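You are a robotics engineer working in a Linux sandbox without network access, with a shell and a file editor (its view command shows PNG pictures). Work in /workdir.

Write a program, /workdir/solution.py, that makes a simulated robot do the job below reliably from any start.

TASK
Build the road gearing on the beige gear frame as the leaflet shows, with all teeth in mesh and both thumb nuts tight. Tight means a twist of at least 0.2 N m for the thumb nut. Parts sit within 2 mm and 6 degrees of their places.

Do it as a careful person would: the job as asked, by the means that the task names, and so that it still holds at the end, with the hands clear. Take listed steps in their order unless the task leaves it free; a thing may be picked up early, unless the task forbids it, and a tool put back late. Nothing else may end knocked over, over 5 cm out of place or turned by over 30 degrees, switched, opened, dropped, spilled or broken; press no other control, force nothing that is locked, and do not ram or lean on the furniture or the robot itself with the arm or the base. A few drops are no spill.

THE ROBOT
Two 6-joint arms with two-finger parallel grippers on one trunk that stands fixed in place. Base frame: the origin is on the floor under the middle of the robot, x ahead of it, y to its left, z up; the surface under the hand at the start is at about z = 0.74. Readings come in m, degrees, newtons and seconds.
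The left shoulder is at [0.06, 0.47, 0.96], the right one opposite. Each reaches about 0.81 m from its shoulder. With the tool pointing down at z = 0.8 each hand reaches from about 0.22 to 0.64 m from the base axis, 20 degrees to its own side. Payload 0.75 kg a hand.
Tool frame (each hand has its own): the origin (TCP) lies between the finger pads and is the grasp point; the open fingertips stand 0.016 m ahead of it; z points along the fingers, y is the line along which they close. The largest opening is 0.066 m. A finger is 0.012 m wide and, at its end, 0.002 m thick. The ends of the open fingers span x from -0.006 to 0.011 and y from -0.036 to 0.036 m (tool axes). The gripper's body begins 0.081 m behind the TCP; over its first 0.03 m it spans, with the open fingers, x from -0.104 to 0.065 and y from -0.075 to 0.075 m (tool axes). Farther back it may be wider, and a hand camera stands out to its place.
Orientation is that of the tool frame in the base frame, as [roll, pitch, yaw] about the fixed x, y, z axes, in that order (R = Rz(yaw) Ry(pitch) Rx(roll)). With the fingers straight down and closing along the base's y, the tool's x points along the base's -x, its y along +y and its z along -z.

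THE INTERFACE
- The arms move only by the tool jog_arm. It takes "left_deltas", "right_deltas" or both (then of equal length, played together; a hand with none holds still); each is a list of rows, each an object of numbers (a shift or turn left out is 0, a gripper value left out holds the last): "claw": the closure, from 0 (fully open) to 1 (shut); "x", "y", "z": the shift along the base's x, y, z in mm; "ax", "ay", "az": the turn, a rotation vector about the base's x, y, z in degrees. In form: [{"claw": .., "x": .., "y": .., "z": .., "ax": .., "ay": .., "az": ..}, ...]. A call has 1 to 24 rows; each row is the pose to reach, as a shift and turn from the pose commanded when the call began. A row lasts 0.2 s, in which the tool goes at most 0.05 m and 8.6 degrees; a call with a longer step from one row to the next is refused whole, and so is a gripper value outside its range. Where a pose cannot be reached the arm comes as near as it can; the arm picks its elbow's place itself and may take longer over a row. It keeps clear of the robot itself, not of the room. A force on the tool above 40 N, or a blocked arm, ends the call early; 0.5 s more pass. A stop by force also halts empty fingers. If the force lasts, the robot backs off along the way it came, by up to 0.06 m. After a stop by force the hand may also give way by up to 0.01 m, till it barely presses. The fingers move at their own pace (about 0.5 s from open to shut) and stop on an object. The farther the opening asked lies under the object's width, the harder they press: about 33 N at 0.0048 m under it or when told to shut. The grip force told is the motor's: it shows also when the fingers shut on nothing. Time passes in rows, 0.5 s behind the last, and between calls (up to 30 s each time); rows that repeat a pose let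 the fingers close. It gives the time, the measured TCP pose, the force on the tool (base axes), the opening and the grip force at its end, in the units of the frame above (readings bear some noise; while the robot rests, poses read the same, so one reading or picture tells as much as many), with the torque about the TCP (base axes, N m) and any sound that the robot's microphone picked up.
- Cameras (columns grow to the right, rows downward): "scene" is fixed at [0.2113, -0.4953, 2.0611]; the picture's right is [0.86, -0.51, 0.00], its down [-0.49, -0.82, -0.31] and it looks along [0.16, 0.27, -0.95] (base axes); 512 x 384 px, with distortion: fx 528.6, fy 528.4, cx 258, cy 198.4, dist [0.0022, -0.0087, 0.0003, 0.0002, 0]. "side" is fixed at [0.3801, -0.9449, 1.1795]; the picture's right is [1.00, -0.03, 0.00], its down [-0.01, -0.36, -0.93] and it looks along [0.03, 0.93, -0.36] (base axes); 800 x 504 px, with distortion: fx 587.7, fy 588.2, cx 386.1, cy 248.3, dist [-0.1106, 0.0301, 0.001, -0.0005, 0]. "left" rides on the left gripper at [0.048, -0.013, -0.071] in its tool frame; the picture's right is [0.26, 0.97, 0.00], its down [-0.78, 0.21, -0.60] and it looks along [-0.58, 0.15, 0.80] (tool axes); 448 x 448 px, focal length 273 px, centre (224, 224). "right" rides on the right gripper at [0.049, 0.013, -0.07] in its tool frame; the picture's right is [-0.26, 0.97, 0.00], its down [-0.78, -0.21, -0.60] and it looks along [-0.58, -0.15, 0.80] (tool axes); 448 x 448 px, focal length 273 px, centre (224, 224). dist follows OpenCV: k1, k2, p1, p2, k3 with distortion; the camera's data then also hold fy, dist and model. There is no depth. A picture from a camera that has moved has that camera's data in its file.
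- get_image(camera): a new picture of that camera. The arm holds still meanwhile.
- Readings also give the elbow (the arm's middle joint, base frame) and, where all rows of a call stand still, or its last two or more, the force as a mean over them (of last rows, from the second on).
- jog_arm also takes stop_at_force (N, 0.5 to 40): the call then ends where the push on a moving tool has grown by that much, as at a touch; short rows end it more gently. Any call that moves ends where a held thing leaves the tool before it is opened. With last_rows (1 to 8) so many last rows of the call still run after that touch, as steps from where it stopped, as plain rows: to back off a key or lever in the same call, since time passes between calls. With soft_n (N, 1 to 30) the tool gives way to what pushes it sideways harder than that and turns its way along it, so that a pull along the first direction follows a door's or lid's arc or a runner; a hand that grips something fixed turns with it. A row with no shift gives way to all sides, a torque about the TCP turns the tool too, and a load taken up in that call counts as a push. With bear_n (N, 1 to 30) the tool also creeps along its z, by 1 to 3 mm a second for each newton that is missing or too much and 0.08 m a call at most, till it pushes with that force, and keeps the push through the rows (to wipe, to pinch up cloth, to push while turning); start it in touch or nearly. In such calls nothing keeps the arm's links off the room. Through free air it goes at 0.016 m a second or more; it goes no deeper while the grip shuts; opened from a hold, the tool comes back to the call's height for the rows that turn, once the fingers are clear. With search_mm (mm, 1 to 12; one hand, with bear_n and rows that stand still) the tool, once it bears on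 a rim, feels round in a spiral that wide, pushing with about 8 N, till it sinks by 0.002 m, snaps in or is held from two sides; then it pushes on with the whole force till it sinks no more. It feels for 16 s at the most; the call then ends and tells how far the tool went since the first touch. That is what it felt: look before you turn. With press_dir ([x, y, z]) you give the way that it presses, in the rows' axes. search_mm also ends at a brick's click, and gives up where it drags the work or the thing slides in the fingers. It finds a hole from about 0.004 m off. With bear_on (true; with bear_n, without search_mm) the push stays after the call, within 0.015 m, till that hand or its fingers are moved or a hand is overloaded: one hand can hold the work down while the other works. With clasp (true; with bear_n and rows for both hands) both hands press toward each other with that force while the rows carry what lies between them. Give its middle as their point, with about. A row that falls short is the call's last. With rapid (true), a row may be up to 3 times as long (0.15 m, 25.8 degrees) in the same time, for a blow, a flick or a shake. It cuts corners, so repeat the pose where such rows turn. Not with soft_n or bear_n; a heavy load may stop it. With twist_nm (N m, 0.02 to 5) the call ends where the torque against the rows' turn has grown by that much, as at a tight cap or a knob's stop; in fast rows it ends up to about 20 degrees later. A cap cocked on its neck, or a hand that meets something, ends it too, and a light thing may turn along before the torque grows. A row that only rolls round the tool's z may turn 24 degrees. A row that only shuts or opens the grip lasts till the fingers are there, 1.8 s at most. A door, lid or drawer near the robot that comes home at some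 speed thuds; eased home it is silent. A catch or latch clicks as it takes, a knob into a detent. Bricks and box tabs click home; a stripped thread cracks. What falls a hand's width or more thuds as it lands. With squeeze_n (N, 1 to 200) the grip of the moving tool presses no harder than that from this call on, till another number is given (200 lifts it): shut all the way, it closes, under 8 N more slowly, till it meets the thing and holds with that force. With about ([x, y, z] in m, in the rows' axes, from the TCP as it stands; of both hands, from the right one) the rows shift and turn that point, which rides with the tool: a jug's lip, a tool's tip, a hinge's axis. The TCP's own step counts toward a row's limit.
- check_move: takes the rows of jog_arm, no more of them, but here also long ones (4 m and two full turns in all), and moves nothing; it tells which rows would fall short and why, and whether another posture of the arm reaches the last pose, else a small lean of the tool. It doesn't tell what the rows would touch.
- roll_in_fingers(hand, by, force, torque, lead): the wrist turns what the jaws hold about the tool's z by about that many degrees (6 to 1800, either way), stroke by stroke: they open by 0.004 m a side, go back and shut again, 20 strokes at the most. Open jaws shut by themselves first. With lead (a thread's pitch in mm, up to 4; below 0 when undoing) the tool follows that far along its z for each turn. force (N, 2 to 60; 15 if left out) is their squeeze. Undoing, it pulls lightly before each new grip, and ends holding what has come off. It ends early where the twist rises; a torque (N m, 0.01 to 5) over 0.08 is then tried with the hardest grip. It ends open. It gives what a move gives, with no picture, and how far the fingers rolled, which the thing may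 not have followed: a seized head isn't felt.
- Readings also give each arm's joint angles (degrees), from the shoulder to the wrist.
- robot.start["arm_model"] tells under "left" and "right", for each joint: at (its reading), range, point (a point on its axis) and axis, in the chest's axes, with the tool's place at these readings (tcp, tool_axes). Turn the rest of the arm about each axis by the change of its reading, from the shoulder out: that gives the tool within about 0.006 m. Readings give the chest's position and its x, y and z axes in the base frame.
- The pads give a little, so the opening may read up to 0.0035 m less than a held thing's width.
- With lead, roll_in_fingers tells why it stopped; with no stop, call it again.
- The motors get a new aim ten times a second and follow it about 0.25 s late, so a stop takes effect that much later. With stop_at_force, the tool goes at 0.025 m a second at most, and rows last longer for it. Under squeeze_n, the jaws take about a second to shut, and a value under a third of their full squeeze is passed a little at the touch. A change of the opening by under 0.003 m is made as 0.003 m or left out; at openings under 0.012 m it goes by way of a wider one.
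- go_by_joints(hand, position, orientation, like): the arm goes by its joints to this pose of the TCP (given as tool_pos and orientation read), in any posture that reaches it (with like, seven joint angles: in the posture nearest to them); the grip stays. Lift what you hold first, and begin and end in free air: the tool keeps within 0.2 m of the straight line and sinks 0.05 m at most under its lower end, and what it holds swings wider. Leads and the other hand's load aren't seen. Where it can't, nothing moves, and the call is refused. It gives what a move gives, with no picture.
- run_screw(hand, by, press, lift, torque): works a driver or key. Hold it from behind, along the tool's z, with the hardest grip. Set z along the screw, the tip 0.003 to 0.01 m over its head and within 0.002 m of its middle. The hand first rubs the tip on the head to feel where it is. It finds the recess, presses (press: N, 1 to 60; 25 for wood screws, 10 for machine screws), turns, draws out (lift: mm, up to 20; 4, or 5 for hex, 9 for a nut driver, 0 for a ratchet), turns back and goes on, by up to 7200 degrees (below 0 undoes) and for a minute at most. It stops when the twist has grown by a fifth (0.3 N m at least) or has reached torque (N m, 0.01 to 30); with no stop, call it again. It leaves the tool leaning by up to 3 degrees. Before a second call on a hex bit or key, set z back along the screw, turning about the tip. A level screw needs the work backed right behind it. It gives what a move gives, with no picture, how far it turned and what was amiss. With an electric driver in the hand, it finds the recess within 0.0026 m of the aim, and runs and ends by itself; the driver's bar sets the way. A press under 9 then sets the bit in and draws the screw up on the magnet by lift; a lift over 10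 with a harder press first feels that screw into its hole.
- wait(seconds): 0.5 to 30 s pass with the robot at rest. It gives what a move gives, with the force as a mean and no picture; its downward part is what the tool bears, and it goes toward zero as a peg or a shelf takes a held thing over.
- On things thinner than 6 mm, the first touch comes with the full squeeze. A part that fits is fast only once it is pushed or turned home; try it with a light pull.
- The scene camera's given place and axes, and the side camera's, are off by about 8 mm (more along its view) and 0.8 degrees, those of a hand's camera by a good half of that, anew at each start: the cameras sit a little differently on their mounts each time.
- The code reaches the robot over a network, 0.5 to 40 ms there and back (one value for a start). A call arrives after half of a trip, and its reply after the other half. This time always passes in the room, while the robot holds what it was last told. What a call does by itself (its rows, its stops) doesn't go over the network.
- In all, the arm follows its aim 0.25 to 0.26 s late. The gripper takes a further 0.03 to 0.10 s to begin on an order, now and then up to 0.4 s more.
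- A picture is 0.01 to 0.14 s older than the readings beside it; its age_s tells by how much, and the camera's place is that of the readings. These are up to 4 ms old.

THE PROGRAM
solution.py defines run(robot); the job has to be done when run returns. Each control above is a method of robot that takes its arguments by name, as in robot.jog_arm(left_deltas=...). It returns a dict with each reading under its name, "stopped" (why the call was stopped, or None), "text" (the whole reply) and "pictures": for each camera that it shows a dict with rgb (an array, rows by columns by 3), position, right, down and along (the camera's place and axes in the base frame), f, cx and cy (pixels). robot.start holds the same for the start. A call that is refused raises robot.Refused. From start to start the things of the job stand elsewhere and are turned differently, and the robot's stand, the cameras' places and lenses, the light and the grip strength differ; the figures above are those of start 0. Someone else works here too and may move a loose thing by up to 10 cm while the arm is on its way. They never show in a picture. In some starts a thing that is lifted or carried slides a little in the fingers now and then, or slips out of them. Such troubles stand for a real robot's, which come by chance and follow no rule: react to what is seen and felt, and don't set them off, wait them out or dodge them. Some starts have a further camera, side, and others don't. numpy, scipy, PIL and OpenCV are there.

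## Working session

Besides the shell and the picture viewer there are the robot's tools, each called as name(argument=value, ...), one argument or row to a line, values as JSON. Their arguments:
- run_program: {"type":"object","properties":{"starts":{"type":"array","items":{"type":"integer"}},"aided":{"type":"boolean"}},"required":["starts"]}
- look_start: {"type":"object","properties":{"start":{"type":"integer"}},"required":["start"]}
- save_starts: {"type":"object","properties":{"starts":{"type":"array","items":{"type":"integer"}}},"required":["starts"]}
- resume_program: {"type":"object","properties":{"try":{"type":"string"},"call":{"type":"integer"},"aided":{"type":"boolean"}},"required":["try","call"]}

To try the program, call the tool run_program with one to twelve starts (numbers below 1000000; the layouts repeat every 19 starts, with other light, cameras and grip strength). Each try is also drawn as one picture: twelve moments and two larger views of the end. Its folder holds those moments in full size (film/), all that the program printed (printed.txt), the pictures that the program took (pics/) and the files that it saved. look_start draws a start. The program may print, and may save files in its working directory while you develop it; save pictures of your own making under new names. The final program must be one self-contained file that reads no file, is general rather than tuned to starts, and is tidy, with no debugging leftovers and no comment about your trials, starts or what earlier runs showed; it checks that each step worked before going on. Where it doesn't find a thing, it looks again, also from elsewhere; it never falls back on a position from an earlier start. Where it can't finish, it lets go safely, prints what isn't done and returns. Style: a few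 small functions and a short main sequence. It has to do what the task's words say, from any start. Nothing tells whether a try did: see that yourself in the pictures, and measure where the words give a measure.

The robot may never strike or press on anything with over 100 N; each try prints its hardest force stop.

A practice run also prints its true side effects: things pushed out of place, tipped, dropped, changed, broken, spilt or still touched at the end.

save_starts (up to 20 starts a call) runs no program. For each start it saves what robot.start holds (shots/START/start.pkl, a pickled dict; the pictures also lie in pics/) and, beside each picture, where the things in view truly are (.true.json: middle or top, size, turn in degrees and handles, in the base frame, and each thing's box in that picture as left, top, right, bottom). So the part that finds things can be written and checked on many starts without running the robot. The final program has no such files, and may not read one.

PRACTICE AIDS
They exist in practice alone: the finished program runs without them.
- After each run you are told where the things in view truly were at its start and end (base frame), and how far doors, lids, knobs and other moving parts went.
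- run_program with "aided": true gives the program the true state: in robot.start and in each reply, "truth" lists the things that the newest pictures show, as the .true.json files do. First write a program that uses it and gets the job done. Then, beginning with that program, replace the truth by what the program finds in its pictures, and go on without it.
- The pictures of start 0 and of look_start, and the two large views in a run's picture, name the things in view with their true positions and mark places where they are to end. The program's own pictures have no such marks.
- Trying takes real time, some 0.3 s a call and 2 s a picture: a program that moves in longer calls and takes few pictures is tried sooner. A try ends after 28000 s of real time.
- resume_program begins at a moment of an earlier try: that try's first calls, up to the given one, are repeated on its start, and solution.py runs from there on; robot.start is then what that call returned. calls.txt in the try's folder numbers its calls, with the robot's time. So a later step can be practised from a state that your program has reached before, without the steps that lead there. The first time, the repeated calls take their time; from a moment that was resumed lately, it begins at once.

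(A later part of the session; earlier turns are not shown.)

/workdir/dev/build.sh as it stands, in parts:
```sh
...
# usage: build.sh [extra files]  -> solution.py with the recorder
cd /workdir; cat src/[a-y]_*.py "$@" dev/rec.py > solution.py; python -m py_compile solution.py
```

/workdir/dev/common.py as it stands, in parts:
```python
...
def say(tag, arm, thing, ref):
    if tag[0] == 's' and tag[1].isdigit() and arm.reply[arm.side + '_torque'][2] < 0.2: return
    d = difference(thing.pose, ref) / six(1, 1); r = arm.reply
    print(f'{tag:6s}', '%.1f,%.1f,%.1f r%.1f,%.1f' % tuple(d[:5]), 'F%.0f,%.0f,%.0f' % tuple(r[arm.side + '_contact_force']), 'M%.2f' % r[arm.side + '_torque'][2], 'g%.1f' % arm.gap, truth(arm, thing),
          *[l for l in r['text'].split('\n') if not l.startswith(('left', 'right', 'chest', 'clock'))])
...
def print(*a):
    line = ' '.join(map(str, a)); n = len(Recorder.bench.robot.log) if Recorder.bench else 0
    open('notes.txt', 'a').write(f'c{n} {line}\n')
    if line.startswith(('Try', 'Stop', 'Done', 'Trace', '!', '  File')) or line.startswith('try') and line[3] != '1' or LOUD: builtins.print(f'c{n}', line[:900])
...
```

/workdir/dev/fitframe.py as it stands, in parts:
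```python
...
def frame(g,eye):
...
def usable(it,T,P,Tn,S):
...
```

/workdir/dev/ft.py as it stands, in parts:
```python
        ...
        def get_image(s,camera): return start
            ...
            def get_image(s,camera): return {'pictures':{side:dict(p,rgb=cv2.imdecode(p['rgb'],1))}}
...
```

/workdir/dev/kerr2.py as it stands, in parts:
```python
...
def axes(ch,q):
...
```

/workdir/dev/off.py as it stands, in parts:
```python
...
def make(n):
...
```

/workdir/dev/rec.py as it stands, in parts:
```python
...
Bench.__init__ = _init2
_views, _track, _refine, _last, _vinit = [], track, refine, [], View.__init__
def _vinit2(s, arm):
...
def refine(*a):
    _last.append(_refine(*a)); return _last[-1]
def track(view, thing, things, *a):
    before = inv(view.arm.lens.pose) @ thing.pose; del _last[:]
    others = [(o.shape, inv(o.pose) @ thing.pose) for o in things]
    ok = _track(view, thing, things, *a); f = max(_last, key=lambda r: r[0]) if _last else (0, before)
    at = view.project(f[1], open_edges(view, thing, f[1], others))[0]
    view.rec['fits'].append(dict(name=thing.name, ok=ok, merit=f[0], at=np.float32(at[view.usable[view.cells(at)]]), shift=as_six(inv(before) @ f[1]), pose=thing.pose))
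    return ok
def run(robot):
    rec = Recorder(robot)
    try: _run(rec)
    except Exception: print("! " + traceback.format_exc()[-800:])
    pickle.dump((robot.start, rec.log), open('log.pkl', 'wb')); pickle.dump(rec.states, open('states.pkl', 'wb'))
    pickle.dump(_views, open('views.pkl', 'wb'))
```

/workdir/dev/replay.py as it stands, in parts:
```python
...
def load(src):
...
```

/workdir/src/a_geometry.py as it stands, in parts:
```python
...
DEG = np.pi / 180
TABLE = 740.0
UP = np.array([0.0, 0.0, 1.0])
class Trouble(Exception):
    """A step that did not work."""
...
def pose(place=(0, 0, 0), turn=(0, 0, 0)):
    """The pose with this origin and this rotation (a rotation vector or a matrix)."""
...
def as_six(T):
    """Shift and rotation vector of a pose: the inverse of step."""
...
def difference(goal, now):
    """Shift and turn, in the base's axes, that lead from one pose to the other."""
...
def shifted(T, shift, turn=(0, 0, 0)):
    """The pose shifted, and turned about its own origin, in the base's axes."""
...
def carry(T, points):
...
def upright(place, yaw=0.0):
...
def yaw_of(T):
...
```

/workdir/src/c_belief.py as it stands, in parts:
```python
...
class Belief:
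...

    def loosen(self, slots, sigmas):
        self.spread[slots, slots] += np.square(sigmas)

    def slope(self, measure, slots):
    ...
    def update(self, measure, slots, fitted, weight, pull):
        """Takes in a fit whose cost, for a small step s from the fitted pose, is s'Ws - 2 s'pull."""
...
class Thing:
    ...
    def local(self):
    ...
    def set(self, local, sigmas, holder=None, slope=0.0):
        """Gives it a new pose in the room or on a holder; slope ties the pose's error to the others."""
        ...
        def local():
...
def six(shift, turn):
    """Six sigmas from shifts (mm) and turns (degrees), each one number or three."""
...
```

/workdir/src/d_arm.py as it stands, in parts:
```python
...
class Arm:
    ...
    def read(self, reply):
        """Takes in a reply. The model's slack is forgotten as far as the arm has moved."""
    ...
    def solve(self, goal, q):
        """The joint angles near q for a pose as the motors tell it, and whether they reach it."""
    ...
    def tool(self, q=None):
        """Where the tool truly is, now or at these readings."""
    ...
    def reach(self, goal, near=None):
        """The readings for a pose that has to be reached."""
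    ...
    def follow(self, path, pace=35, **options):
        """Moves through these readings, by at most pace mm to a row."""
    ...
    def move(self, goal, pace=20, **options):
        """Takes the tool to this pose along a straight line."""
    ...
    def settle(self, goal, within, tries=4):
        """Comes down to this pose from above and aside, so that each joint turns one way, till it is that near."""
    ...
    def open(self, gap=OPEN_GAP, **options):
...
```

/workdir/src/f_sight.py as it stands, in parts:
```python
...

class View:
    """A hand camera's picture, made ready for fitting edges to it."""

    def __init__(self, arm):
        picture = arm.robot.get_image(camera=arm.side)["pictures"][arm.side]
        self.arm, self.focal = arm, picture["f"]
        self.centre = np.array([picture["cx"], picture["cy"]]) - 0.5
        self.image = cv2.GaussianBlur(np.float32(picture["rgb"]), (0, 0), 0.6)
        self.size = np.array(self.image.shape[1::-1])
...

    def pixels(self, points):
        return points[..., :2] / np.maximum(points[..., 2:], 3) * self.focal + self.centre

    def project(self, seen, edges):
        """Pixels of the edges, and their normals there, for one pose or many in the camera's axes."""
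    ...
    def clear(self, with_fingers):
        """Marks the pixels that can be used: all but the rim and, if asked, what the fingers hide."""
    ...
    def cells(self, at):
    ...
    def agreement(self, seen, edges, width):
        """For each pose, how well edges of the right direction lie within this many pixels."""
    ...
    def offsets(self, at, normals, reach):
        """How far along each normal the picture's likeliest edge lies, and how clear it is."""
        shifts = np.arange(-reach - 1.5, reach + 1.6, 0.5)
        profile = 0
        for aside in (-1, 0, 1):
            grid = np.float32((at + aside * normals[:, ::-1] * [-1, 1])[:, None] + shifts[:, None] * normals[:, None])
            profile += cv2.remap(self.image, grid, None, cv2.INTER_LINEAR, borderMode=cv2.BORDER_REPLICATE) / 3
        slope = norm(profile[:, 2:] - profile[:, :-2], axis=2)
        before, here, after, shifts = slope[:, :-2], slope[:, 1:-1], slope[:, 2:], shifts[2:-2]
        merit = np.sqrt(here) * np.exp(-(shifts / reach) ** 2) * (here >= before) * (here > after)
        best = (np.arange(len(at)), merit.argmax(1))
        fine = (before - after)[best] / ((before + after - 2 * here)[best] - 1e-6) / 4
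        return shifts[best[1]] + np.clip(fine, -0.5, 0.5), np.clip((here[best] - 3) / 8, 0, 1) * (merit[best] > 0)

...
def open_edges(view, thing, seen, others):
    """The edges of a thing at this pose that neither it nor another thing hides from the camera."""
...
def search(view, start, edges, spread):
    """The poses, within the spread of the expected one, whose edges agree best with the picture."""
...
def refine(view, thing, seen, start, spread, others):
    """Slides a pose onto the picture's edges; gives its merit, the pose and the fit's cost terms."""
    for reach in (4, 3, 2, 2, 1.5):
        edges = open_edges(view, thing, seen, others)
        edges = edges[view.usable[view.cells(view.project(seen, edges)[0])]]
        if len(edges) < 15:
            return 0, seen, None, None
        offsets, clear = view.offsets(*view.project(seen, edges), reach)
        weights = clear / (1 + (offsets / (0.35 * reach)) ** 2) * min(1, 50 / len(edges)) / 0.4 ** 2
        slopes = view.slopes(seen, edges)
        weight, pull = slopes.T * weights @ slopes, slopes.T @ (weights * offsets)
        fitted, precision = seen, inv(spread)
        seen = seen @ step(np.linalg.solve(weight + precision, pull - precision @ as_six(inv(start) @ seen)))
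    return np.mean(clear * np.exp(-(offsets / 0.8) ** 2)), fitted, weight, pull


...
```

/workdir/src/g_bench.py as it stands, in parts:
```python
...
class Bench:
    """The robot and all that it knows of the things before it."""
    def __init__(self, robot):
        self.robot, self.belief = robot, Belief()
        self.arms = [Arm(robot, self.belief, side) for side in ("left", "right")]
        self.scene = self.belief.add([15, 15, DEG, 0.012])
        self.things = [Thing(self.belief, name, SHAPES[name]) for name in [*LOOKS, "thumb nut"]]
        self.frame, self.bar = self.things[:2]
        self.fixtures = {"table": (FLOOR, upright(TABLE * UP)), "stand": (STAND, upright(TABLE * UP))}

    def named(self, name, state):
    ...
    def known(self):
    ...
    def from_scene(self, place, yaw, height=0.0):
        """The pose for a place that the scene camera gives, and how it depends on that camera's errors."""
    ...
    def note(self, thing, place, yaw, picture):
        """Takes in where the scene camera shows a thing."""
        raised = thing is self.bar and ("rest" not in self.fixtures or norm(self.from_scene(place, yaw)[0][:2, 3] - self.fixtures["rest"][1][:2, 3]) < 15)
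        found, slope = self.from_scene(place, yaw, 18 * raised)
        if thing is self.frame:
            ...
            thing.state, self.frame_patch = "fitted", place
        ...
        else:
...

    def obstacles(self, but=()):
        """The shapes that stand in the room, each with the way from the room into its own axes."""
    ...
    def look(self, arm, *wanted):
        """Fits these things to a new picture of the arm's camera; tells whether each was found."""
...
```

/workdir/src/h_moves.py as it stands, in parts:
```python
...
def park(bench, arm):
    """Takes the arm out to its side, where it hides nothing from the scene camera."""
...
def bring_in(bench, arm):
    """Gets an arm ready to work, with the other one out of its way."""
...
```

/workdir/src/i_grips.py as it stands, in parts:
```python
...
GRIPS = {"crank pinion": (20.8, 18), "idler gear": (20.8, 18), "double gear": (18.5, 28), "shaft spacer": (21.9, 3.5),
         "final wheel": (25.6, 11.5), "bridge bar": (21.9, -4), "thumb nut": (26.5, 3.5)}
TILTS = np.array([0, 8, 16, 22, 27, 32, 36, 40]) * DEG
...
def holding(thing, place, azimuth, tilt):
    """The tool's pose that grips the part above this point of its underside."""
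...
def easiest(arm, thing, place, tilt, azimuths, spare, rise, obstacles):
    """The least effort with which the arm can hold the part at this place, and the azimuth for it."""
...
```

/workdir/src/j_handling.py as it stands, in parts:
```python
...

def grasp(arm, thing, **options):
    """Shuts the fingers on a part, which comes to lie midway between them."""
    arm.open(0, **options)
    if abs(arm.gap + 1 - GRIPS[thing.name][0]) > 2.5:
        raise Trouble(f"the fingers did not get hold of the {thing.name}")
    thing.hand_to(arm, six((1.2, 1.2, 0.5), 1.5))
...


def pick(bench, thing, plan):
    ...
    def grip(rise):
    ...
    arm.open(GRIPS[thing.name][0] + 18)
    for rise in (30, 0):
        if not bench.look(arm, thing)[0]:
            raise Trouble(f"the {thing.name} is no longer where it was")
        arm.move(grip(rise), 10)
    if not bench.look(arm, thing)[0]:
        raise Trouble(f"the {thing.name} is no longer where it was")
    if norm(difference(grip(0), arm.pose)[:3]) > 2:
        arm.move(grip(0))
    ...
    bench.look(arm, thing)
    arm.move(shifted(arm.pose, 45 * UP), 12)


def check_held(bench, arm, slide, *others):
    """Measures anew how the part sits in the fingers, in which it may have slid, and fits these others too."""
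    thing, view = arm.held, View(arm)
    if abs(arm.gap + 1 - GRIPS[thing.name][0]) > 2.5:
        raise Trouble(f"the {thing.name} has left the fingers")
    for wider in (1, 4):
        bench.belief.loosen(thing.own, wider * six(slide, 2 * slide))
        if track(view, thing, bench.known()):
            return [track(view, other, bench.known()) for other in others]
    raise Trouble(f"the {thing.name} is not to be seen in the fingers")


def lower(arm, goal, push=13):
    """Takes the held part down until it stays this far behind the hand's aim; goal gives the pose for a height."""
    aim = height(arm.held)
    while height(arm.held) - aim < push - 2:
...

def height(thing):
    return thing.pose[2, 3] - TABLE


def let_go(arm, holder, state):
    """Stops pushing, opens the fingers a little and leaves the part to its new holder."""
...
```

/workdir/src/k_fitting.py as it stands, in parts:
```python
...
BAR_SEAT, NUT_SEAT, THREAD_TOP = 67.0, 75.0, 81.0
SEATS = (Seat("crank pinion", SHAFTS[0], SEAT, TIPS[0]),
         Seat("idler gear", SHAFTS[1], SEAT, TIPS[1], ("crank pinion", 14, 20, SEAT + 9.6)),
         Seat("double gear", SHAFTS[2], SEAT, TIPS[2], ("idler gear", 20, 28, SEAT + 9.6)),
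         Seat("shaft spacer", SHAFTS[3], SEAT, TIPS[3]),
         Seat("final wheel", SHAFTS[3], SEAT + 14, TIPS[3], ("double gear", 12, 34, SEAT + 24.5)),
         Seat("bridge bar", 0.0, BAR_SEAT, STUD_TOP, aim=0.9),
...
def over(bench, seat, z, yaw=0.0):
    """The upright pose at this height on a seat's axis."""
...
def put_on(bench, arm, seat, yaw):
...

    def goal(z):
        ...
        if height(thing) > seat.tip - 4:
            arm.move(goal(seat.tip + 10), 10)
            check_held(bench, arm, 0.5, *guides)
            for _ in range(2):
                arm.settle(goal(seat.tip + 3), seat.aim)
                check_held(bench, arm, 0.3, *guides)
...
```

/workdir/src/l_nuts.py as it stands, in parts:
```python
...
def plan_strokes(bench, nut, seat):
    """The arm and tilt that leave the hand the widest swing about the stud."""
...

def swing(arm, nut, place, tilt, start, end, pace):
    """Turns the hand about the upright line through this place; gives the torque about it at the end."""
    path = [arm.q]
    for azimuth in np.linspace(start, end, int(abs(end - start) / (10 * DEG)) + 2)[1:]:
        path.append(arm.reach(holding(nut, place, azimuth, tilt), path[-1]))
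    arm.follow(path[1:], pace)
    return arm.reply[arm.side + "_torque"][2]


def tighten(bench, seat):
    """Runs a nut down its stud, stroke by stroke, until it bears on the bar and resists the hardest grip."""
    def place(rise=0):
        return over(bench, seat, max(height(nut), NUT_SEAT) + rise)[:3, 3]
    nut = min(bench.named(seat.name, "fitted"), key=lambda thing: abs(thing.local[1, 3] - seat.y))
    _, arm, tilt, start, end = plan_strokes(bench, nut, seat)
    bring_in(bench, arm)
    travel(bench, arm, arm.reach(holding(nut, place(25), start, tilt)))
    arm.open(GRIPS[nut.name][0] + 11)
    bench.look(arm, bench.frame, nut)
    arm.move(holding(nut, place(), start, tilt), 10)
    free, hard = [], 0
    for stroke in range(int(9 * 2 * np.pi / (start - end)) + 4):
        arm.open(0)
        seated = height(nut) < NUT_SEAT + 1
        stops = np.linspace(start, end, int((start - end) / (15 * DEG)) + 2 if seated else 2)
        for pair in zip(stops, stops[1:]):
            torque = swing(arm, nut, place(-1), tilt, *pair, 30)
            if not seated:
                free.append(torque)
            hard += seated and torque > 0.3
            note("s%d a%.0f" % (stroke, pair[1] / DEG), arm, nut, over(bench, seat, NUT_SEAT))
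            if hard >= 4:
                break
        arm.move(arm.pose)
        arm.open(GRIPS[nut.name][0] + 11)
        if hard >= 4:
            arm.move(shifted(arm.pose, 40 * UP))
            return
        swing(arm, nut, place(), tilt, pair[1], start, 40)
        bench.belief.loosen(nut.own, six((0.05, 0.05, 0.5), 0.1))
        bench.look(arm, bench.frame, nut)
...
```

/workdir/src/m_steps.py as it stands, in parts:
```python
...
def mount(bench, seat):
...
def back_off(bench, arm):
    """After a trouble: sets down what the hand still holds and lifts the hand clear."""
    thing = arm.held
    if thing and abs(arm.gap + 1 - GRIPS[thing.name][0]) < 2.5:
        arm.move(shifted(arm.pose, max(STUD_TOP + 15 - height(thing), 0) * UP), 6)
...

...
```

View /workdir/v/a.png

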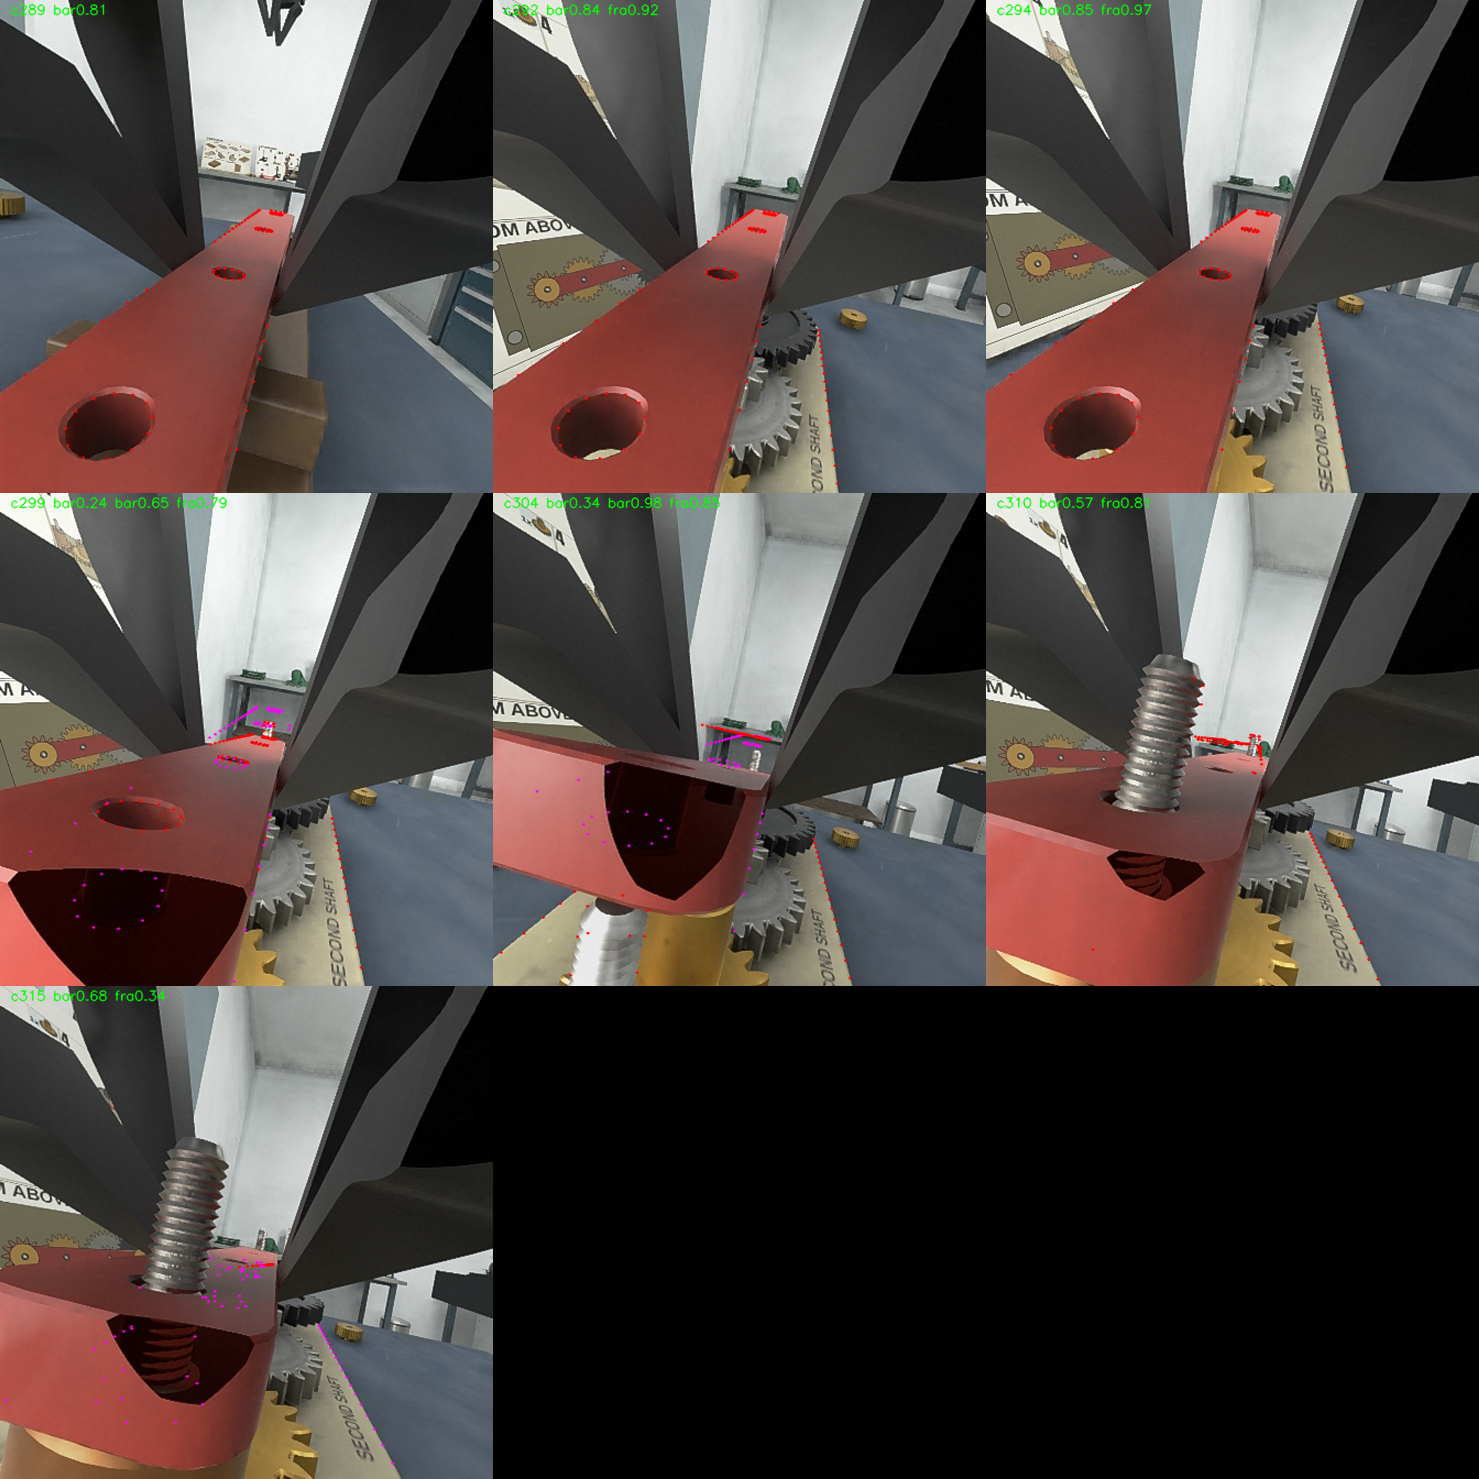

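```bash
cd /workdir && for d in runs/029_start* runs/023_start*; do echo -n "$d: "; grep -h "bridge bar [lr]" $d/notes.txt | tr '\n' ' '; echo; done; cat > dev/off_bar.py <<'E'
import sys; sys.argv=sys.argv[:1]
exec(open('/workdir/dev/off.py').read().split("if __name__")[0])
for n in range(19):
    b,sc=make(n); thing=b.bar
    for seat in SEATS[:5]:
        t=b.named(seat.name,'lying')[0]; t.set(pose((0,seat.y,seat.z)),six(0,0),b.frame); t.state='fitted'
    seat=SEATS[5]; goal=over(b,seat,seat.z,yaw_of(b.frame.pose)); obs=b.obstacles([thing]); out=''
    for arm in b.arms:
        for side in (-1,1):
          for along in (0,-12*side,-24*side):
            place=carry(goal,np.array([0,along,0]))
            e=[easiest(arm,thing,place,t,[side*np.pi/2],11,52,obs)[0] for t in TILTS]
            ok=[f'{t/DEG:.0f}' for t,x in zip(TILTS,e) if x<4]
            if ok: out+=f' {arm.side[0]}{side:+d}a{along}:{ok[0]}-{ok[-1]}'
    print(n,b.frame.pose[:2,3].round(),thing.pose[:2,3].round(),out)
E
python dev/off_bar.py
```

```text
runs/029_start0: c232 bridge bar right 3.1 -12 [40.  96.5 88.8] 338s 
runs/029_start10: c303 bridge bar left 2.6 12 [ 40.  -92.  -88.9] 495s 
runs/029_start11: c247 bridge bar right 1.1 0 [27.  98.3 90.1] 353s 
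runs/029_start13: c299 bridge bar left 3.4 12 [  40.  -101.9  -90. ] 442s 
runs/029_start14: c290 bridge bar left 3.6 24 [  40.  -106.3  -89.9] 447s 
runs/029_start15: c256 bridge bar right 1.0 0 [27.  80.  90.3] 376s 
runs/029_start2: c294 bridge bar right 3.9 -24 [27.  71.9 89.9] 440s 
runs/029_start3: c260 bridge bar right 1.5 0 [22.  84.1 90.7] 387s 
runs/029_start5: 
runs/029_start6: c255 bridge bar right 4.3 -24 [ 40.  110.1  89.4] 374s 
runs/029_start7: c252 bridge bar left 4.5 24 [  40.  -112.8  -90.5] 365s 
runs/029_start9: c269 bridge bar left 1.6 12 [  32.  -107.9  -90. ] 384s 
runs/023_start1: 
runs/023_start3: 
runs/023_start4: 
runs/023_start8: 
0 [ 606. -131.] [ 364. -158.]  r+1a0:32-40 r+1a-12:27-40 r+1a-24:27-40
1 [556.  18.] [306.  65.]  l-1a0:40-40 l-1a12:36-40 l-1a24:32-40
2 [556. -47.] [320. -32.]  r+1a0:32-40 r+1a-12:27-40 r+1a-24:22-40
3 [ 506. -169.] [ 284. -154.]  r-1a0:0-22 r-1a12:0-22 r-1a24:0-16 r+1a0:0-40 r+1a-12:0-40 r+1a-24:0-40
4 [506. -35.] [292. -88.]  l-1a0:36-40 l-1a12:32-40 l-1a24:27-40 r+1a0:16-40 r+1a-12:16-40 r+1a-24:8-40
5 [ 556. -152.] [ 305. -160.]  r-1a0:0-0 r+1a0:0-36 r+1a-12:0-32 r+1a-24:0-27
6 [556.  -6.] [332.  19.]  l-1a24:40-40 r+1a-12:40-40 r+1a-24:36-40
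7 [556.  -3.] [340.  42.]  l-1a24:40-40 r+1a-12:40-40 r+1a-24:36-40
8 [506. -34.] [291. -85.]  l-1a0:36-40 l-1a12:32-40 l-1a24:27-40 r+1a0:16-40 r+1a-12:16-40 r+1a-24:8-40
9 [ 506. -114.] [297.  22.]  r-1a0:0-8 r-1a12:0-0 r-1a24:0-0 r+1a0:0-40 r+1a-12:0-40 r+1a-24:0-40
10 [556.  -0.] [301. -77.]  l-1a12:40-40 l-1a24:36-40 r+1a-12:40-40 r+1a-24:36-40
11 [506. -49.] [284. -51.]  l-1a0:40-40 l-1a12:36-40 l-1a24:32-40 r+1a0:16-40 r+1a-12:8-40 r+1a-24:8-40
12 [556.  64.] [359.  26.]  l-1a0:27-40 l-1a12:22-40 l-1a24:22-40
13 [556.  20.] [337. -46.]  l-1a0:40-40 l-1a12:36-40 l-1a24:32-40
14 [556.  19.] [ 320. -113.]  l-1a0:40-40 l-1a12:36-40 l-1a24:32-40
15 [ 506. -103.] [292.  -1.]  r-1a0:0-0 r-1a12:0-0 r-1a24:0-0 r+1a0:0-40 r+1a-12:0-40 r+1a-24:0-40
16 [ 556. -322.] [ 304. -192.]  r-1a0:0-40 r-1a12:0-40 r-1a24:0-40 r+1a0:0-40 r+1a-12:0-40 r+1a-24:0-40
17 [556.  11.] [306.  55.]  l-1a12:36-40 l-1a24:32-40 r+1a-24:40-40
18 [556.  40.] [327.  55.]  l-1a0:32-40 l-1a12:27-40 l-1a24:27-40grep: runs/023_start1/notes.txt: No such file or directory
grep: runs/023_start3/notes.txt: No such file or directory
grep: runs/023_start4/notes.txt: No such file or directory
grep: runs/023_start8/notes.txt: No such file or directory
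```

```bash
cd /workdir && grep -h "^c3[4-9]\|^c4\|^c8" runs/029_start2/notes.txt; python dev/lg.py 029_start2 366 374 nut;  python dev/lg.py 029_start2 80 85 idler; python dev/lg.py 029_start13 110 120 idler double; python - <<'E'
import pickle
_,L=pickle.load(open('/workdir/runs/029_start2/log.pkl','rb'))
for n,k,r in L[-1:]:
    print([(t['centre'],t['foot_top_z']) for t in r['truth'] if 'nut' in t['name']])
E
```

```text
c84 Trying again: the left arm cannot reach where it has to
c351 try1   1.4,-1.0,-0.7 r0.4,-0.1 F-7,6,15 M-0.10 g25.4 T 556,43,81 y125 t0
c355 left   0.5,-0.9,-0.4 r0.2,0.6 F-0,0,-2 M0.01 g37.4 T 556,43,81 y125 t0
c371 thumb nut right 1.4 0 [16.  12.4 35.1] 550s
c372 Trying again: the right arm was stopped: stopped in row 9 (right hand): the held thing left the tool; the commanded pose is now the measured one
c388 thumb nut right 1.3 0 [27.   5.4 35.1] 577s
c402 try1   2.5,0.8,-10.9 r0.6,-0.7 F-8,-6,17 M-0.03 g25.9 T 557,-118,75 y125 t180
c406 left   1.7,0.4,-10.6 r0.9,-0.6 F-1,-0,-2 M-0.01 g37.9 T 556,-118,75 y124 t180
c406 Done: the gearing is built and both thumb nuts are tight.
366 img right nut 444,-268,0 y-111 t0 nut 556,43,81 y125 t0
367 jog r 547s n5  444,-270,22 F-3,-1,1 M0.04 g44.9/0 nut 444,-268,0 y-111 t0 nut 556,43,81 y125 t0 
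368 img right nut 444,-268,0 y-111 t0 nut 556,43,81 y125 t0
369 jog r 548s n1 claw1.00 446,-269,22 F-0,-1,2 M0.03 g25.4/31 nut 445,-267,0 y-111 t0 nut 556,43,81 y125 t0 
370 img right nut 445,-267,0 y-111 t0 nut 556,43,81 y125 t0
371 jog r 550s n5  446,-270,66 F-0,1,-2 M0.01 g25.4/31 nut 445,-268,45 y-111 t0 nut 556,43,81 y125 t0 
372 jog r 553s n11  558,-128,191 F2,2,0 M0.03 g0.0/24 nut 578,-276,0 y95 t180 nut 556,43,81 y125 t0 stopped in row 9 (right hand): the held thing left the tool; the comma
373 jog r 554s n1 claw0.85 558,-129,191 F-0,-1,-1 M0.01 g10.1/0 nut 578,-276,0 y95 t180 nut 556,43,81 y125 t0 
374 jog r 560s n24  277,-614,306 F2,-1,1 M-0.04 g10.1/0 nut 578,-276,0 y95 t180 nut 556,43,81 y125 t0 
80 img left gear 556,1,79 y-121 t1
81 jog l 123s n8  555,6,104 F9,-7,-3 M0.02 g20.4/31 gear 555,1,71 y-121 t0 
82 jog l 125s n8  558,4,115 F2,-0,-1 M0.02 g20.4/31 gear 557,-2,79 y-118 t4 
83 jog l 128s n8  557,6,111 F6,-4,-3 M0.02 g20.4/31 gear 556,0,75 y-118 t4 
84 img left gear 556,0,75 y-118 t4
85 jog l 130s n7  556,8,129 F0,0,-4 M0.01 g20.4/31 gear 555,3,94 y-119 t3 
110 jog l 163s n5  337,239,73 F-1,1,2 M-0.02 g36.3/0 gear 556,50,28 y149 t0 gear 340,233,0 y-139 t0 
111 img left gear 556,50,28 y149 t0 gear 340,233,0 y-139 t0
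112 jog l 165s n5  338,238,43 F-3,0,2 M0.01 g36.3/0 gear 556,50,28 y149 t0 gear 340,233,0 y-139 t0 
113 img left gear 556,50,28 y149 t0 gear 340,233,0 y-139 t0
114 jog l 166s n1 claw1.00 338,238,43 F-4,2,3 M0.04 g18.4/33 gear 556,50,28 y149 t0 gear 340,233,0 y-139 t0 
115 img left gear 556,50,28 y149 t0 gear 340,233,0 y-139 t0
116 jog l 168s n5  338,239,88 F-0,-0,-2 M0.02 g0.0/25 gear 556,50,28 y149 t0 gear 340,232,0 y-141 t0 stopped in row 5 (left hand): the held thing left the tool; the comman
117 jog l 169s n1 claw0.85 338,239,88 F-1,-0,0 M-0.01 g10.1/0 gear 556,50,28 y149 t0 gear 340,232,0 y-141 t0 
118 jog l 171s n7  342,238,142 F-1,1,-3 M0.00 g10.1/0 gear 556,50,28 y149 t0 gear 340,232,0 y-141 t0 
119 jog l 177s n24  322,569,269 F3,1,1 M-0.02 g10.1/0 gear 556,50,28 y149 t0 gear 340,232,0 y-141 t0 
120 jog l 178s n5  272,622,295 F2,2,1 M-0.05 g10.1/0 gear 556,50,28 y149 t0 gear 340,232,0 y-141 t0 
[([0.556, -0.118, 0.821], [0.815, 0.828]), ([0.556, 0.043, 0.827], [0.821, 0.834])]
```

```bash
cd /workdir && cp -r src src_029 && python - <<'E'
import re
def sub(f,a,b,n=1):
    s=open(f).read(); assert s.count(a)>=1,(f,a); open(f,'w').write(s.replace(a,b) if n==0 else s.replace(a,b,n))

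sub('src/c_belief.py','''    def loosen(self, slots, sigmas):
        self.spread[slots, slots] += np.square(sigmas)
''','''    def loosen(self, slots, sigmas, about=None):
        """Adds noise to these unknowns; for a pose's six it may be given in the axes of another pose."""
        mixture = np.diag(sigmas)
        if about is not None:
            turn = about[:3, :3]
            mixture = np.block([[turn, np.cross(about[:3, 3], turn.T).T], [0 * turn, turn]]) @ mixture
        self.spread[np.ix_(slots, slots)] += mixture @ mixture.T
''')

s=open('src/f_sight.py').read()
s=s[:s.index('def track(')]+'''def match(view, thing, things):
    """The best fit of a thing to the view, near where it is expected."""
    start = view.seen(thing)
    slope = thing.belief.slope(lambda: view.seen(thing), view.slots(thing))
    spread = slope @ thing.belief.spread @ slope.T + np.diag(six(0.02, 0.005) ** 2)
    others = [(other.shape, inv(other.pose) @ thing.pose) for other in things]
    view.clear(thing is not view.arm.fingers)
    edges = open_edges(view, thing, start, others)
    if view.usable[view.cells(view.project(start, edges)[0])].sum() < 15:
        return Fit(0, start, None, None)
    guesses = search(view, start, edges, spread)
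    fits = [refine(view, thing, guess, start, spread, others) for guess in guesses]
    if thing.shape.period and spread[5, 5] > (3 * DEG) ** 2:
        turned = best(fits).seen @ np.array([upright(0, yaw) for yaw in np.linspace(-0.5, 0.5, 150) * thing.shape.period])
        guesses = turned[np.argsort(-view.agreement(turned, edges, 1))[:12:3]]
        fits += [refine(view, thing, guess, start, spread, others) for guess in guesses]
    return best(fits)


def best(fits):
    return max(fits, key=lambda fit: fit.merit)


def track(view, thing, things, least=0.42):
    """Finds a thing in the view, where it is expected, and takes the fit into the belief."""
    fit = match(view, thing, things)
    if fit.merit >= least:
        thing.belief.update(lambda: view.seen(thing), view.slots(thing), *fit[1:])
    return fit.merit >= least


'''
s=s.replace('''class View:''','''# How well a pose in the camera's axes fits the picture, from 0 to 1, and the terms of its cost.
Fit = namedtuple("Fit", "merit seen weight pull")


class View:''')
s=s.replace('''    def pixels(self, points):''','''    def seen(self, thing):
        """A thing's pose in the camera's axes."""
        return inv(self.arm.lens.pose) @ thing.pose

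    def slots(self, thing):
        return np.union1d(self.arm.lens.slots, thing.slots)

    def pixels(self, points):''')
s=s.replace('return 0, seen, None, None','return Fit(0, seen, None, None)').replace('return np.mean(clear * np.exp(-(offsets / 0.8) ** 2)), fitted, weight, pull','return Fit(np.mean(clear * np.exp(-(offsets / 0.8) ** 2)), fitted, weight, pull)')
s=s.replace('''        best = (np.arange(len(at)), merit.argmax(1))
        fine = (before - after)[best] / ((before + after - 2 * here)[best] - 1e-6) / 4
        return shifts[best[1]] + np.clip(fine, -0.5, 0.5), np.clip((here[best] - 3) / 8, 0, 1) * (merit[best] > 0)''','''        peak = (np.arange(len(at)), merit.argmax(1))
        fine = (before - after)[peak] / ((before + after - 2 * here)[peak] - 1e-6) / 4
        return shifts[peak[1]] + np.clip(fine, -0.5, 0.5), np.clip((here[peak] - 3) / 8, 0, 1) * (merit[peak] > 0)''')
s=s.replace('def best(fits)','def best_fit(fits)').replace('best(fits)','best_fit(fits)')
open('src/f_sight.py','w').write(s)

sub('src/g_bench.py','''        raised = thing is self.bar and ("rest" not in self.fixtures or norm(self.from_scene(place, yaw)[0][:2, 3] - self.fixtures["rest"][1][:2, 3]) < 15)
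''','''        raised = thing is self.bar and self.bar_on_rest
''')
sub('src/g_bench.py','''        self.frame, self.bar = self.things[:2]
''','''        self.frame, self.bar, self.bar_on_rest = *self.things[:2], True
''')

sub('src/j_handling.py','''def check_held(bench, arm, slide, *others):
    """Measures anew how the part sits in the fingers, in which it may have slid, and fits these others too."""
    thing, view = arm.held, View(arm)
    if abs(arm.gap + 1 - GRIPS[thing.name][0]) > 2.5:
        raise Trouble(f"the {thing.name} has left the fingers")
    for wider in (1, 4):
        bench.belief.loosen(thing.own, wider * six(slide, 2 * slide))
        if track(view, thing, bench.known()):
            return [track(view, other, bench.known()) for other in others]
    raise Trouble(f"the {thing.name} is not to be seen in the fingers")
''','''def check_held(bench, arm, slide, *others):
    """Measures anew how the part sits in the fingers, in which it may have slid; tells whether it was seen."""
    thing, view = arm.held, View(arm)
    if not grips(arm, thing):
        raise Trouble(f"the {thing.name} has left the fingers")
    for amount in (slide, 4 * slide):
        bench.belief.loosen(thing.own, amount * six((1, 0.3, 1), (0.7, 4, 0.7)), inv(thing.local) @ pose(PADS))
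        bench.belief.loosen(thing.own, amount * six(0, (0, 0, 2 * bool(thing.shape.period))))
        seen = track(view, thing, bench.known())
        if seen:
            break
    for other in others:
        track(view, other, bench.known())
    return seen
''')
sub('src/j_handling.py','''def grasp(arm''','''def grips(arm, thing):
    """Whether the fingers stand as far apart as the part is wide."""
    return abs(arm.gap + 1 - GRIPS[thing.name][0]) < 2.5


def grasp(arm''')
sub('src/j_handling.py','    if abs(arm.gap + 1 - GRIPS[thing.name][0]) > 2.5:\n        raise Trouble(f"the fingers did not','    if not grips(arm, thing):\n        raise Trouble(f"the fingers did not')
sub('src/j_handling.py','''def height(thing):
    return thing.pose[2, 3] - TABLE
''','''def height(thing):
    """How high a part's underside is over the table; for a part in the hand, below the pads."""
    along = carry(inv(thing.local), PADS)[1] if thing.state == "held" else 0
    return carry(thing.pose, np.array([0, along, 0]))[2] - TABLE
''')
sub('src/j_handling.py','''    for rise in (30, 0):
        if not bench.look(arm, thing)[0]:
            raise Trouble(f"the {thing.name} is no longer where it was")
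        arm.move(grip(rise), 10)
    if not bench.look(arm, thing)[0]:
        raise Trouble(f"the {thing.name} is no longer where it was")
''','''    for rise in (30, 0):
        confirm(bench, arm, thing)
        arm.move(grip(rise), 10)
    confirm(bench, arm, thing)
''')
sub('src/j_handling.py','''def grips(arm''','''def confirm(bench, arm, thing):
    """Looks again at a lying part, which may lean or lie higher than was thought."""
    view = View(arm)
    if not track(view, thing, bench.known(), 0.55):
        bench.belief.loosen(thing.own, six(2, 3))
        if not track(view, thing, bench.known()):
            raise Trouble(f"the {thing.name} is no longer where it was")


def grips(arm''')
sub('src/j_handling.py','''    arm.move(shifted(arm.pose, 45 * UP), 12)
''','''    bench.bar_on_rest &= thing is not bench.bar
    arm.move(shifted(arm.pose, 45 * UP), 12)
''')
sub('src/i_grips.py','TILTS =','PADS = np.array([3.8, 0, 10])\nTILTS =')
sub('src/k_fitting.py','arm.settle(goal(seat.tip + 3), seat.aim)','arm.settle(goal(seat.tip + 5), seat.aim)')
sub('src/k_fitting.py','arm.move(goal(seat.tip + 10), 10)','arm.move(goal(seat.tip + 12), 10)')
sub('src/m_steps.py','if thing and abs(arm.gap + 1 - GRIPS[thing.name][0]) < 2.5:','if thing and grips(arm, thing):')

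s=open('src/l_nuts.py').read()
s=s[:s.index('def swing(')]+'''def swing(arm, nut, place, tilt, start, end, pace):
    """Turns the hand about the upright line through this place; gives the torque about it at the end."""
    path = [arm.q]
    for azimuth in np.linspace(start, end, int(abs(end - start) / (10 * DEG)) + 2)[1:]:
        path.append(arm.reach(holding(nut, place, azimuth, tilt), path[-1]))
    arm.follow(path[1:], pace)
    return arm.reply[arm.side + "_torque"][2]


def nut_place(bench, nut, seat, rise=0.0):
    return over(bench, seat, max(height(nut), NUT_SEAT) + rise)[:3, 3]


def stroke(bench, nut, seat, strokes, pace, stops):
    """Grips the nut, turns it through one stroke and goes back open; gives the mean torque at the stops."""
    _, arm, tilt, start, end = strokes
    arm.open(0)
    if not grips(arm, nut):
        raise Trouble("the fingers did not get hold of the thumb nut")
    azimuths = np.linspace(start, end, stops + 1)
    torques = [swing(arm, nut, nut_place(bench, nut, seat, -1), tilt, *pair, pace) for pair in zip(azimuths, azimuths[1:])]
    arm.move(arm.pose)
    arm.open(GRIPS[nut.name][0] + 11)
    swing(arm, nut, nut_place(bench, nut, seat), tilt, end, start, 40)
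    bench.belief.loosen(nut.own, six((0.05, 0.05, 0.5), 0.1))
    bench.look(arm, bench.frame, nut)
    note('s' + ' '.join('%.2f' % t for t in torques), arm, nut, over(bench, seat, NUT_SEAT))
    return np.mean(torques)


def tighten(bench, seat):
    """Runs a nut down its stud; then turns on slowly, the pads slipping on it, until it has long resisted."""
    nut = min(bench.named(seat.name, "fitted"), key=lambda thing: abs(thing.local[1, 3] - seat.y))
    _, arm, tilt, start, end = strokes = plan_strokes(bench, nut, seat)
    bring_in(bench, arm)
    travel(bench, arm, arm.reach(holding(nut, nut_place(bench, nut, seat, 25), start, tilt)))
    arm.open(GRIPS[nut.name][0] + 11)
    bench.look(arm, bench.frame, nut)
    arm.move(holding(nut, nut_place(bench, nut, seat), start, tilt), 10)
    idle, resisted = [0.08], 0
    for _ in range(int(13 * 2 * np.pi / (start - end))):
        if height(nut) > NUT_SEAT + 1 and not resisted:
            idle.append(stroke(bench, nut, seat, strokes, 30, 1))
        elif stroke(bench, nut, seat, strokes, 10, int((start - end) / (20 * DEG)) + 1) > np.median(idle) + 0.07:
            resisted += start - end
        if resisted > 900 * DEG:
            arm.move(shifted(arm.pose, 40 * UP))
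            return
    raise Trouble("the thumb nut does not come tight")


'''
open('src/l_nuts.py','w').write(s)

s=open('dev/rec.py').read()
a=s.index('_views, _track'); b=s.index('def run(robot)')
s=s[:a]+'''_views, _match, _vinit = [], match, View.__init__
def _vinit2(s, arm):
    _vinit(s, arm); s.rec = dict(call=len(arm.robot.log), side=arm.side, gap=arm.gap, tool=arm.tool(), lens=arm.lens.local, fits=[]); _views.append(s.rec)
View.__init__ = _vinit2
def match(view, thing, things):
    before = view.seen(thing)
    others = [(o.shape, inv(o.pose) @ thing.pose) for o in things]
    f = _match(view, thing, things)
    at = view.project(f[1], open_edges(view, thing, f[1], others))[0]
    view.rec['fits'].append(dict(name=thing.name, ok=f[0] >= 0.42, merit=f[0], at=np.float32(at[view.usable[view.cells(at)]]), shift=as_six(inv(before) @ f[1]), pose=view.arm.lens.pose @ f[1]))
    return f
'''+s[b:]
open('dev/rec.py','w').write(s)
sub('dev/common.py',"    if tag[0] == 's' and tag[1].isdigit() and arm.reply[arm.side + '_torque'][2] < 0.2: return\n","")
E
cat > dev/x13.py <<'E'
# drop test: every part is let fall once at a random moment of its carry; only the landing is of interest
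_travel = travel
RANDOM = np.random.default_rng(int(time.time() * 1000) % 100000) if (time := __import__('time')) else None
class Dropped(Exception): pass
def dropping_travel(bench, arm, goal):
    thing = arm.held
    if not thing or getattr(thing, 'dropped', False): return _travel(bench, arm, goal)
    thing.dropped = True
    got = []; arm.jog = lambda commands, **k: got.extend(commands)
    _travel(bench, arm, goal); del arm.jog
    k = RANDOM.integers(1, len(got) + 3); got = got + [got[-1]] * 4
    got = got[:k + 3][-24:] if k + 3 <= 24 else got[:24]
    rows = [dict(zip(("x", "y", "z", "ax", "ay", "az"), np.round(difference(c, arm.command) / six(1, 1), 4).tolist())) for c in got]
    for r in rows[k - 1:]: r['claw'] = 0.4
    at = arm.tool(arm.solve(got[min(k, len(got)) - 1], arm.q)[0]) @ thing.local
    arm.read(arm.robot.jog_arm(**{arm.side + '_deltas': rows}, rapid=True)); arm.command = got[-1]
    arm.read(arm.robot.wait(seconds=2)); arm.open(0)
    bench.lost = (thing, at[:3, 3] - [0, 0, TABLE])
    raise Trouble('dropped')
travel = dropping_travel
def run(robot):
    bench = Bench(robot); bench.lost = None
    for seat in SEATS:
        for attempt in range(4):
            try:
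                mount(bench, seat); break
            except Trouble as trouble:
                if str(trouble) != 'dropped': print('trouble', trouble)
                for arm in bench.arms: back_off(bench, arm)
                if bench.lost:
                    (thing, at), bench.lost = bench.lost, None
                    for arm in bench.arms: park(bench, arm)
                    tr = robot.get_image(camera='scene')['truth']
                    c = [t for t in tr if t['name'] == thing.name]
                    if thing.name == 'thumb nut': c = sorted(c, key=lambda t: min([norm(1000 * np.array(t['centre'][:2]) - o.pose[:2, 3]) for o in bench.known() if o.name == thing.name] or [0]))[-1:]
                    if not c: print('D', thing.name, 'not seen'); return
                    t = c[0]; p = 1000 * np.array(t['centre']); z = 1000 * t['foot_top_z'][0] - TABLE; f = carry(inv(bench.frame.pose), p)
                    print('D', thing.name, 'from', carry(inv(bench.frame.pose), at + [0, 0, TABLE]).round(), 'to', f[:2].round(), 'z%.0f t%.0f' % (z, t['tilt']))
                    if abs(z) > 3 or t['tilt'] > 8 or (abs(f[0]) < 70 and -150 < f[1] < 130): break
        else: return
        if not any(norm(o.local[:3, 3] - (0, seat.y, seat.z)) < 9 for o in bench.named(seat.name, 'fitted')):
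            thing.set(pose((0, seat.y, seat.z)), six(0, 0), bench.frame); thing.state = 'fitted'
E
sed -i "s/^    line = ' '.join(map(str, a));/    line = ' '.join(map(str, a));/" dev/common.py; dev/build.sh dev/common.py dev/x13.py
```

```text
(no output)
```

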